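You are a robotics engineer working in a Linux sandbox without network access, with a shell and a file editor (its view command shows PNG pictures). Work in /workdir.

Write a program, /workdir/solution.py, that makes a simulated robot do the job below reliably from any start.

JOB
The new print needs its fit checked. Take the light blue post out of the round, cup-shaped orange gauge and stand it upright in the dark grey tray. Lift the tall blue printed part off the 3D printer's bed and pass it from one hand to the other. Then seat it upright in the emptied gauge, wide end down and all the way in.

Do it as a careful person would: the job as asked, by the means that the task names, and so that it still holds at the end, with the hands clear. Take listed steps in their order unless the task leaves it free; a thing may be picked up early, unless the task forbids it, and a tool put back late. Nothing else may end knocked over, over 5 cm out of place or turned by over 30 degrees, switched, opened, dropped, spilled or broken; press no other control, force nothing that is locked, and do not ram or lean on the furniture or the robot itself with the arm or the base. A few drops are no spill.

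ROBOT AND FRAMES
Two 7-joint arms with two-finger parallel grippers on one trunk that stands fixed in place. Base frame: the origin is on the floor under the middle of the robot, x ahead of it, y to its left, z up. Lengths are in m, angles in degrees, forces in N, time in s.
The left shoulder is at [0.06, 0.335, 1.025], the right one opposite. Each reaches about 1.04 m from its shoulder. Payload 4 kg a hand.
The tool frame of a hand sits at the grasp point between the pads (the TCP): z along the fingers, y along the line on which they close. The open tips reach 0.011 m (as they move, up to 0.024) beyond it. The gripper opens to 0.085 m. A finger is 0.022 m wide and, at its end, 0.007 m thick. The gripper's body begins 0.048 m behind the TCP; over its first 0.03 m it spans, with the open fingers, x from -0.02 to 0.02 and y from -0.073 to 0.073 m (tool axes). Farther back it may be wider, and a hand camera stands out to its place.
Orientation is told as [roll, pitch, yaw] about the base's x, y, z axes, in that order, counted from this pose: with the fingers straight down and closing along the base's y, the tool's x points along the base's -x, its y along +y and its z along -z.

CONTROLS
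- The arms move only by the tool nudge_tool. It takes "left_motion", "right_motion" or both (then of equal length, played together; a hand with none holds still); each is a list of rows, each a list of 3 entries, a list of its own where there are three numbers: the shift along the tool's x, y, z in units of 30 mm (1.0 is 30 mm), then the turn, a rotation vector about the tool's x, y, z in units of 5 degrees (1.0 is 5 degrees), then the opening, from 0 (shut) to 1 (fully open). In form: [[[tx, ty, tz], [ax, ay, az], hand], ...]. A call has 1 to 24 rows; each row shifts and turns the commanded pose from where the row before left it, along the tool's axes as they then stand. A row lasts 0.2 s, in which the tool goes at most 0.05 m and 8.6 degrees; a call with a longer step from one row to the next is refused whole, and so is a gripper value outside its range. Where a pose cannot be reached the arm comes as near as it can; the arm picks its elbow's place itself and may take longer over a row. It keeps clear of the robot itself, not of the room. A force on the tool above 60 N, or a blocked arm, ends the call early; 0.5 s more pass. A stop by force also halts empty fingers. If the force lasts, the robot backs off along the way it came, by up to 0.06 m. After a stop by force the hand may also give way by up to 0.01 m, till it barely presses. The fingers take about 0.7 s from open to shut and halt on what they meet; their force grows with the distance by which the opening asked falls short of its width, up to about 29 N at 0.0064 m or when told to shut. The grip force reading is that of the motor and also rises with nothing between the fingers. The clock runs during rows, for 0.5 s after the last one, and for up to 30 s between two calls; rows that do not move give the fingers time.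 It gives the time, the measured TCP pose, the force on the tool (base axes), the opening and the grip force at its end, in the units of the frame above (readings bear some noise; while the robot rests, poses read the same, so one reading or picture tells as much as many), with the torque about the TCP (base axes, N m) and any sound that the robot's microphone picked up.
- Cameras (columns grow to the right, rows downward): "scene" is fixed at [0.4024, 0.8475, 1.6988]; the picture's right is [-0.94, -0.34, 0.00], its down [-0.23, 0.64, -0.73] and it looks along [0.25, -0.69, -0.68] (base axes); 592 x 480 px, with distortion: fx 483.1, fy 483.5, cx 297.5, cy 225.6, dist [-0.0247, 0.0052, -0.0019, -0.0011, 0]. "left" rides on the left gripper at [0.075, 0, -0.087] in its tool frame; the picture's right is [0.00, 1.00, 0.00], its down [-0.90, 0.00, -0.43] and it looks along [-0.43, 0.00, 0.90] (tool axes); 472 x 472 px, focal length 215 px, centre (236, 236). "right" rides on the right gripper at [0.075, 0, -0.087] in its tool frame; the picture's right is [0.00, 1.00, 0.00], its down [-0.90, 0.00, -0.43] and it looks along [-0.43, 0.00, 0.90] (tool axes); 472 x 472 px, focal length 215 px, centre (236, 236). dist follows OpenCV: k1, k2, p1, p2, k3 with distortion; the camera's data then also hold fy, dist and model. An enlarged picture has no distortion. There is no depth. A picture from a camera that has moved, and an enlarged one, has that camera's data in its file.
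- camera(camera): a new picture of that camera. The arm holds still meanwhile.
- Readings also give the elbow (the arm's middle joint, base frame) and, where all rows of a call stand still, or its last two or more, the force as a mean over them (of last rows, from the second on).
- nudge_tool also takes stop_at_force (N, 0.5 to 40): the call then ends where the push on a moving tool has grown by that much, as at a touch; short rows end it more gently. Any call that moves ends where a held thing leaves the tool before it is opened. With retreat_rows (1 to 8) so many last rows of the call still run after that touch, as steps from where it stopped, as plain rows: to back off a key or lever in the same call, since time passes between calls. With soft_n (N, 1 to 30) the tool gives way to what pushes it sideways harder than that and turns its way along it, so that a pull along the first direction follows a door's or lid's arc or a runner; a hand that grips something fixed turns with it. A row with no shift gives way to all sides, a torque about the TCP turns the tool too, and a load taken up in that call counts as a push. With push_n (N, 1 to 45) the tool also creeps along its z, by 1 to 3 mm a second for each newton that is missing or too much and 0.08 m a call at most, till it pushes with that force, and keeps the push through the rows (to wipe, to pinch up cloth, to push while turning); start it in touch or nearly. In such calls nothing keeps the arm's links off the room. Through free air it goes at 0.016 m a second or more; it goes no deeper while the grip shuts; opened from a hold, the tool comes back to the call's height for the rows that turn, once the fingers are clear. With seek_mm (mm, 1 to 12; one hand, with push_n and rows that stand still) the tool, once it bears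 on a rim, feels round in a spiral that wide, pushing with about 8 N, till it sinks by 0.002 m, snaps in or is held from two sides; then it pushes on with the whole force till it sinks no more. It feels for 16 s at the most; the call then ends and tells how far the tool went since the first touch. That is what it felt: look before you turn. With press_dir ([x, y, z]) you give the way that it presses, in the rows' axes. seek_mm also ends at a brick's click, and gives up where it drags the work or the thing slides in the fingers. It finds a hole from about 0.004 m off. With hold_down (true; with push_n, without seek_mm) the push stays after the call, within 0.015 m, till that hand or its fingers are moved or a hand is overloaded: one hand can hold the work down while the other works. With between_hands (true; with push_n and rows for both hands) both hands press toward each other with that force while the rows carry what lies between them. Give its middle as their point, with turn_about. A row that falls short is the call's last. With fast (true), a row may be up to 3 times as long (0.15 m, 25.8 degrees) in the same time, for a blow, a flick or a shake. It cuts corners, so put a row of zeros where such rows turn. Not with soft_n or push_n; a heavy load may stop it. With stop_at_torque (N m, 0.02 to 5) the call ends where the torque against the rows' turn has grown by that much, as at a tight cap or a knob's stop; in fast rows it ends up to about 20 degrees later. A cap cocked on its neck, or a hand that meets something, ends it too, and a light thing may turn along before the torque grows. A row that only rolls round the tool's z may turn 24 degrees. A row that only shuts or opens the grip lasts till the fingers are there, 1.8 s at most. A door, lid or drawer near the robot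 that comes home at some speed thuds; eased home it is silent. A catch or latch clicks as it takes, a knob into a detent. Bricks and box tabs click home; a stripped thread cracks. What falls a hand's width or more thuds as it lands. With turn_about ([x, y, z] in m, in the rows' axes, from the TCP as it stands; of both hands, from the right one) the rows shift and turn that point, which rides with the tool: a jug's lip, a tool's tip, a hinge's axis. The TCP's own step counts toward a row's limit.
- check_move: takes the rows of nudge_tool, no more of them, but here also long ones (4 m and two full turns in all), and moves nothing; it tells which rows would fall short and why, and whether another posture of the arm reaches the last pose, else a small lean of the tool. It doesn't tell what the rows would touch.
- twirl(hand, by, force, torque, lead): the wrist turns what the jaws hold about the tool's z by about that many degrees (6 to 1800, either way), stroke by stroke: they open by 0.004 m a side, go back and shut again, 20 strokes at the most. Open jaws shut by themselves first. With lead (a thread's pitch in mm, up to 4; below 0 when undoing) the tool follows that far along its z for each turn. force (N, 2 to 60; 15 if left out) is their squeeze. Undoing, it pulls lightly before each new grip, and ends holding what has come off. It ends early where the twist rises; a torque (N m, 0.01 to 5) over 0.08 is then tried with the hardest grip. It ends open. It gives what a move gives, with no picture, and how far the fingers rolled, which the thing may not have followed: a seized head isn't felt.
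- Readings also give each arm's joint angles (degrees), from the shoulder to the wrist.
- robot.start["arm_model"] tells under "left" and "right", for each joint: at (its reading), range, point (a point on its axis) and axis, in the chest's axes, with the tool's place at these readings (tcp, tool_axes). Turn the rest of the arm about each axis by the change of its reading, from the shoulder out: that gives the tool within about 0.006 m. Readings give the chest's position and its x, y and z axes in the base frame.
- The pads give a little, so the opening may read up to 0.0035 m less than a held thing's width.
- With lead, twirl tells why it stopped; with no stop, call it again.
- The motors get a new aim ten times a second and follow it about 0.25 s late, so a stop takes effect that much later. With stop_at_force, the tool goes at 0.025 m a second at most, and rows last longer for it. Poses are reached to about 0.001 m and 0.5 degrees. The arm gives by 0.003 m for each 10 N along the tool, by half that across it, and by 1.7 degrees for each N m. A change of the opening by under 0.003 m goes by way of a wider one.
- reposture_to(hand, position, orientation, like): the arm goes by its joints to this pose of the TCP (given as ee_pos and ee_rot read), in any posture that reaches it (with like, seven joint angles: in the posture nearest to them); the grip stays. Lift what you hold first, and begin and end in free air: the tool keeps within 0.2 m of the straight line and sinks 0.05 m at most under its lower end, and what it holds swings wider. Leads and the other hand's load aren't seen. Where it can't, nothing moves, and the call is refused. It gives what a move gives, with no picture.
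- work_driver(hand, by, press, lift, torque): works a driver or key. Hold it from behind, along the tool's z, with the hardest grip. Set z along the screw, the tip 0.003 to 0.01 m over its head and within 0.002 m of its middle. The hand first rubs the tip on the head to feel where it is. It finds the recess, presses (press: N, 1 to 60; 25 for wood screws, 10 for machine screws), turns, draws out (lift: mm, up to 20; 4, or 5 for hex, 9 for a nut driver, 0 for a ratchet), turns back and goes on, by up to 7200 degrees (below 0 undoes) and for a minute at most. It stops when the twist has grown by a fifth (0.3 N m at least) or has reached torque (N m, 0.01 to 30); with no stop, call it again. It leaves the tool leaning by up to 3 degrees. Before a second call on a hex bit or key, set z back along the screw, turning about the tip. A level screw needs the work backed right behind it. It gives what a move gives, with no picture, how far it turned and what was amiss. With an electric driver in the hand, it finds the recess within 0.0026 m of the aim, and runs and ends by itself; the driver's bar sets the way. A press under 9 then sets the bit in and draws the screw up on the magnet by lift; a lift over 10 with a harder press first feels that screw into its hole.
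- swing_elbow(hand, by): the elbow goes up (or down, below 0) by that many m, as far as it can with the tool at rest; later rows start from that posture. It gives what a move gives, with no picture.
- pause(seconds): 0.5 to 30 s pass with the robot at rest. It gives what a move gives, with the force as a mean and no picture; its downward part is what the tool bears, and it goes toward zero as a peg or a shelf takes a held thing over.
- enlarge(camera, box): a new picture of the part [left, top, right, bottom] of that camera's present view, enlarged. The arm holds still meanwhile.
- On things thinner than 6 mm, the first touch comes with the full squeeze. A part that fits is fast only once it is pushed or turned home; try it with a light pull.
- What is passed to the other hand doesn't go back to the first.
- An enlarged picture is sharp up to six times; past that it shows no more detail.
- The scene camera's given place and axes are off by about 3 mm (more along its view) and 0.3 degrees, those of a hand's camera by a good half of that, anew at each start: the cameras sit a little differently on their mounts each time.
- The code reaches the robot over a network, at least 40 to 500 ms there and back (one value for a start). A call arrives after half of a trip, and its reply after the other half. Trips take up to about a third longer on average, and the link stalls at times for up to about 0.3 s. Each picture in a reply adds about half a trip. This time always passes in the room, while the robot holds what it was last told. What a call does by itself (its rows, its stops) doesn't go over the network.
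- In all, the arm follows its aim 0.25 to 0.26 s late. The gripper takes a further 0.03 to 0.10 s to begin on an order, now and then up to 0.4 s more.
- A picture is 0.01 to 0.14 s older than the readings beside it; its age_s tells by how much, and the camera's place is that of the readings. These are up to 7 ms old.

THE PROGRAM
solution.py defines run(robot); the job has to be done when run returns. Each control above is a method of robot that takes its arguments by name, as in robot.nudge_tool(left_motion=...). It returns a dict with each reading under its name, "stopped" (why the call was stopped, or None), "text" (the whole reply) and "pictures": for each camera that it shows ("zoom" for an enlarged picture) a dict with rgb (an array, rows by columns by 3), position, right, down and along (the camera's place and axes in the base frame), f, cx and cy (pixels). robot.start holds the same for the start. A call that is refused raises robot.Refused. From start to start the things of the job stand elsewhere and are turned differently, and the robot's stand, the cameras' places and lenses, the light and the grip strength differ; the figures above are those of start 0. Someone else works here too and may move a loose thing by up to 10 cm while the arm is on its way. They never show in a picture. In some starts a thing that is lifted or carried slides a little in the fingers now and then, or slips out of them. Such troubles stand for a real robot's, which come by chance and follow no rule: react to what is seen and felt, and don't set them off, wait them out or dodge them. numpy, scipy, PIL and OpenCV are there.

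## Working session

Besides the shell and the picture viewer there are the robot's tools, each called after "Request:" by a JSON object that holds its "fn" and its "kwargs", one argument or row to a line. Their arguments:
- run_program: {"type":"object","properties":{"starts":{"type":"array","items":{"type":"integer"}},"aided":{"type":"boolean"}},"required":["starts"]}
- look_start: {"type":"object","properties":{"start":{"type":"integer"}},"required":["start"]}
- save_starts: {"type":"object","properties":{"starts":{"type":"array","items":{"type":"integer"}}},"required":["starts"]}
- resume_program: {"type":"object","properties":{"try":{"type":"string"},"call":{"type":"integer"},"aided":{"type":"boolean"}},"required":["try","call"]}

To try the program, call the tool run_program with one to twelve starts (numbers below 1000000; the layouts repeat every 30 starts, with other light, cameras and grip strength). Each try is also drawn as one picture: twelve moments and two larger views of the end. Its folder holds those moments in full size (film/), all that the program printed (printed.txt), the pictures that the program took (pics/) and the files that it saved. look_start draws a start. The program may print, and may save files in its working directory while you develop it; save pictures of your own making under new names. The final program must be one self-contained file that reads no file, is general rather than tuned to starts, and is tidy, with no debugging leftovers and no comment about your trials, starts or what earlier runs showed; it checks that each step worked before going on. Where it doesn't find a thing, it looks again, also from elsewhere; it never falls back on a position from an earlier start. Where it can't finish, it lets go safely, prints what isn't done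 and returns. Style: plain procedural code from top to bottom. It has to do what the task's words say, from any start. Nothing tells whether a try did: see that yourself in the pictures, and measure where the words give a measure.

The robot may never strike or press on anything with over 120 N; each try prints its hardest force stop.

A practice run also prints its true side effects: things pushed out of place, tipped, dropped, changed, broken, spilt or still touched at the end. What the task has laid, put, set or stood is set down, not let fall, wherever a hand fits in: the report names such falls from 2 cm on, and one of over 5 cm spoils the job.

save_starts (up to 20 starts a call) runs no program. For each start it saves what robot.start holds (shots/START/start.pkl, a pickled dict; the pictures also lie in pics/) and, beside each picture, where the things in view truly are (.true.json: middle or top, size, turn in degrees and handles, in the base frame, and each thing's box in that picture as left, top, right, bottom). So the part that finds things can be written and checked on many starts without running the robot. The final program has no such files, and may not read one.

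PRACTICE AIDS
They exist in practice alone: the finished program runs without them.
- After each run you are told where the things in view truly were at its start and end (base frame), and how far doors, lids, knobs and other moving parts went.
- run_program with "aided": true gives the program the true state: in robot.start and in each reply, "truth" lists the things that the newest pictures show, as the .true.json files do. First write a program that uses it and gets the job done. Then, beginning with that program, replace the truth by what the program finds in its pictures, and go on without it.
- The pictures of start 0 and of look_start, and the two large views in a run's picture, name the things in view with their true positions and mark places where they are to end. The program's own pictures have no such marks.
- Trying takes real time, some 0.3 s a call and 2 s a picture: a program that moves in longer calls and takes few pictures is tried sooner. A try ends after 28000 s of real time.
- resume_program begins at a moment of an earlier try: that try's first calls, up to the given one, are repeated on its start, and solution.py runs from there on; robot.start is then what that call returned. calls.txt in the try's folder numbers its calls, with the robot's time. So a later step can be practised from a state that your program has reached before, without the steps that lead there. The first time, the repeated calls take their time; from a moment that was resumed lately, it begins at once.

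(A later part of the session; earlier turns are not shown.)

View /workdir/runs/045_start1090/film.png

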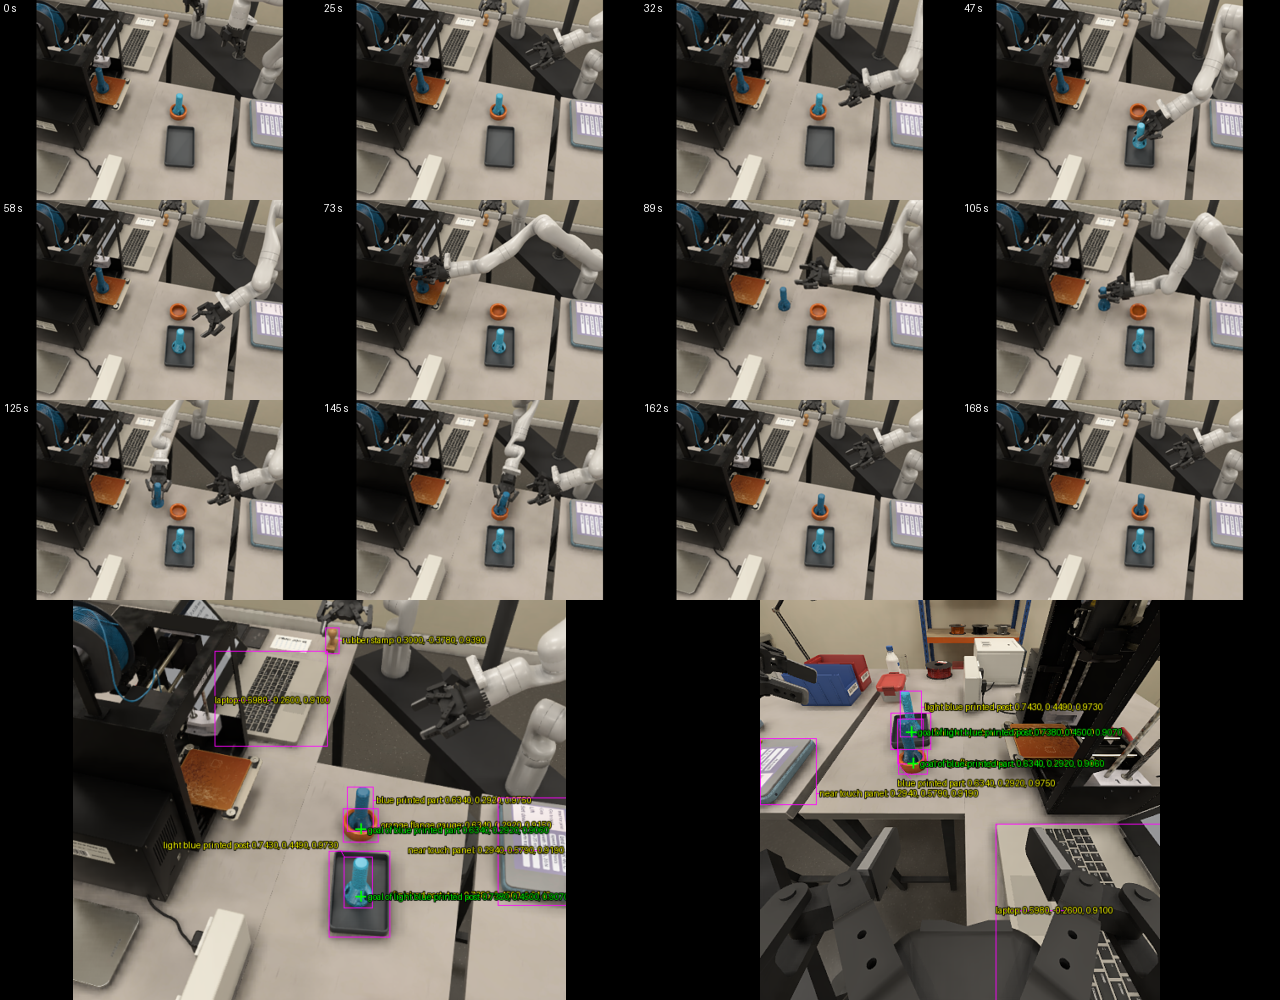

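```bash
cd /workdir && md5sum solution.py runs/045_start1099/solution.py && python3 - <<'E'
import glob,re
for r in sorted(glob.glob('runs/04[45]_*')):
    c=[l.split()[-1] for l in open(r+'/calls.txt') if l.strip()]
    s=''.join({'camera':'c','nudge_tool':'n','check_move':'k','reposture_to':'R'}.get(x,'?') for x in c)
    print(r,len(c),'insertions',len(re.findall('n{11,}',s)),'plain end' if re.search(r'[nR]c{12}$',s) else 'closer look at the end')
E
grep -cE "open\(|truth|pickle|json|sleep" solution.py
```

```text
bfe43117aa8760fa10f5146dfcf6897f  solution.py
bfe43117aa8760fa10f5146dfcf6897f  runs/045_start1099/solution.py
runs/044_start1069 177 insertions 1 closer look at the end
runs/045_start1080 169 insertions 1 plain end
runs/045_start1081 161 insertions 1 plain end
runs/045_start1082 167 insertions 1 plain end
runs/045_start1083 171 insertions 1 plain end
runs/045_start1084 165 insertions 1 plain end
runs/045_start1085 179 insertions 1 plain end
runs/045_start1086 161 insertions 1 plain end
runs/045_start1087 167 insertions 1 plain end
runs/045_start1088 167 insertions 1 plain end
runs/045_start1089 171 insertions 1 plain end
runs/045_start1090 185 insertions 1 plain end
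runs/045_start1099 169 insertions 1 plain end
0
```

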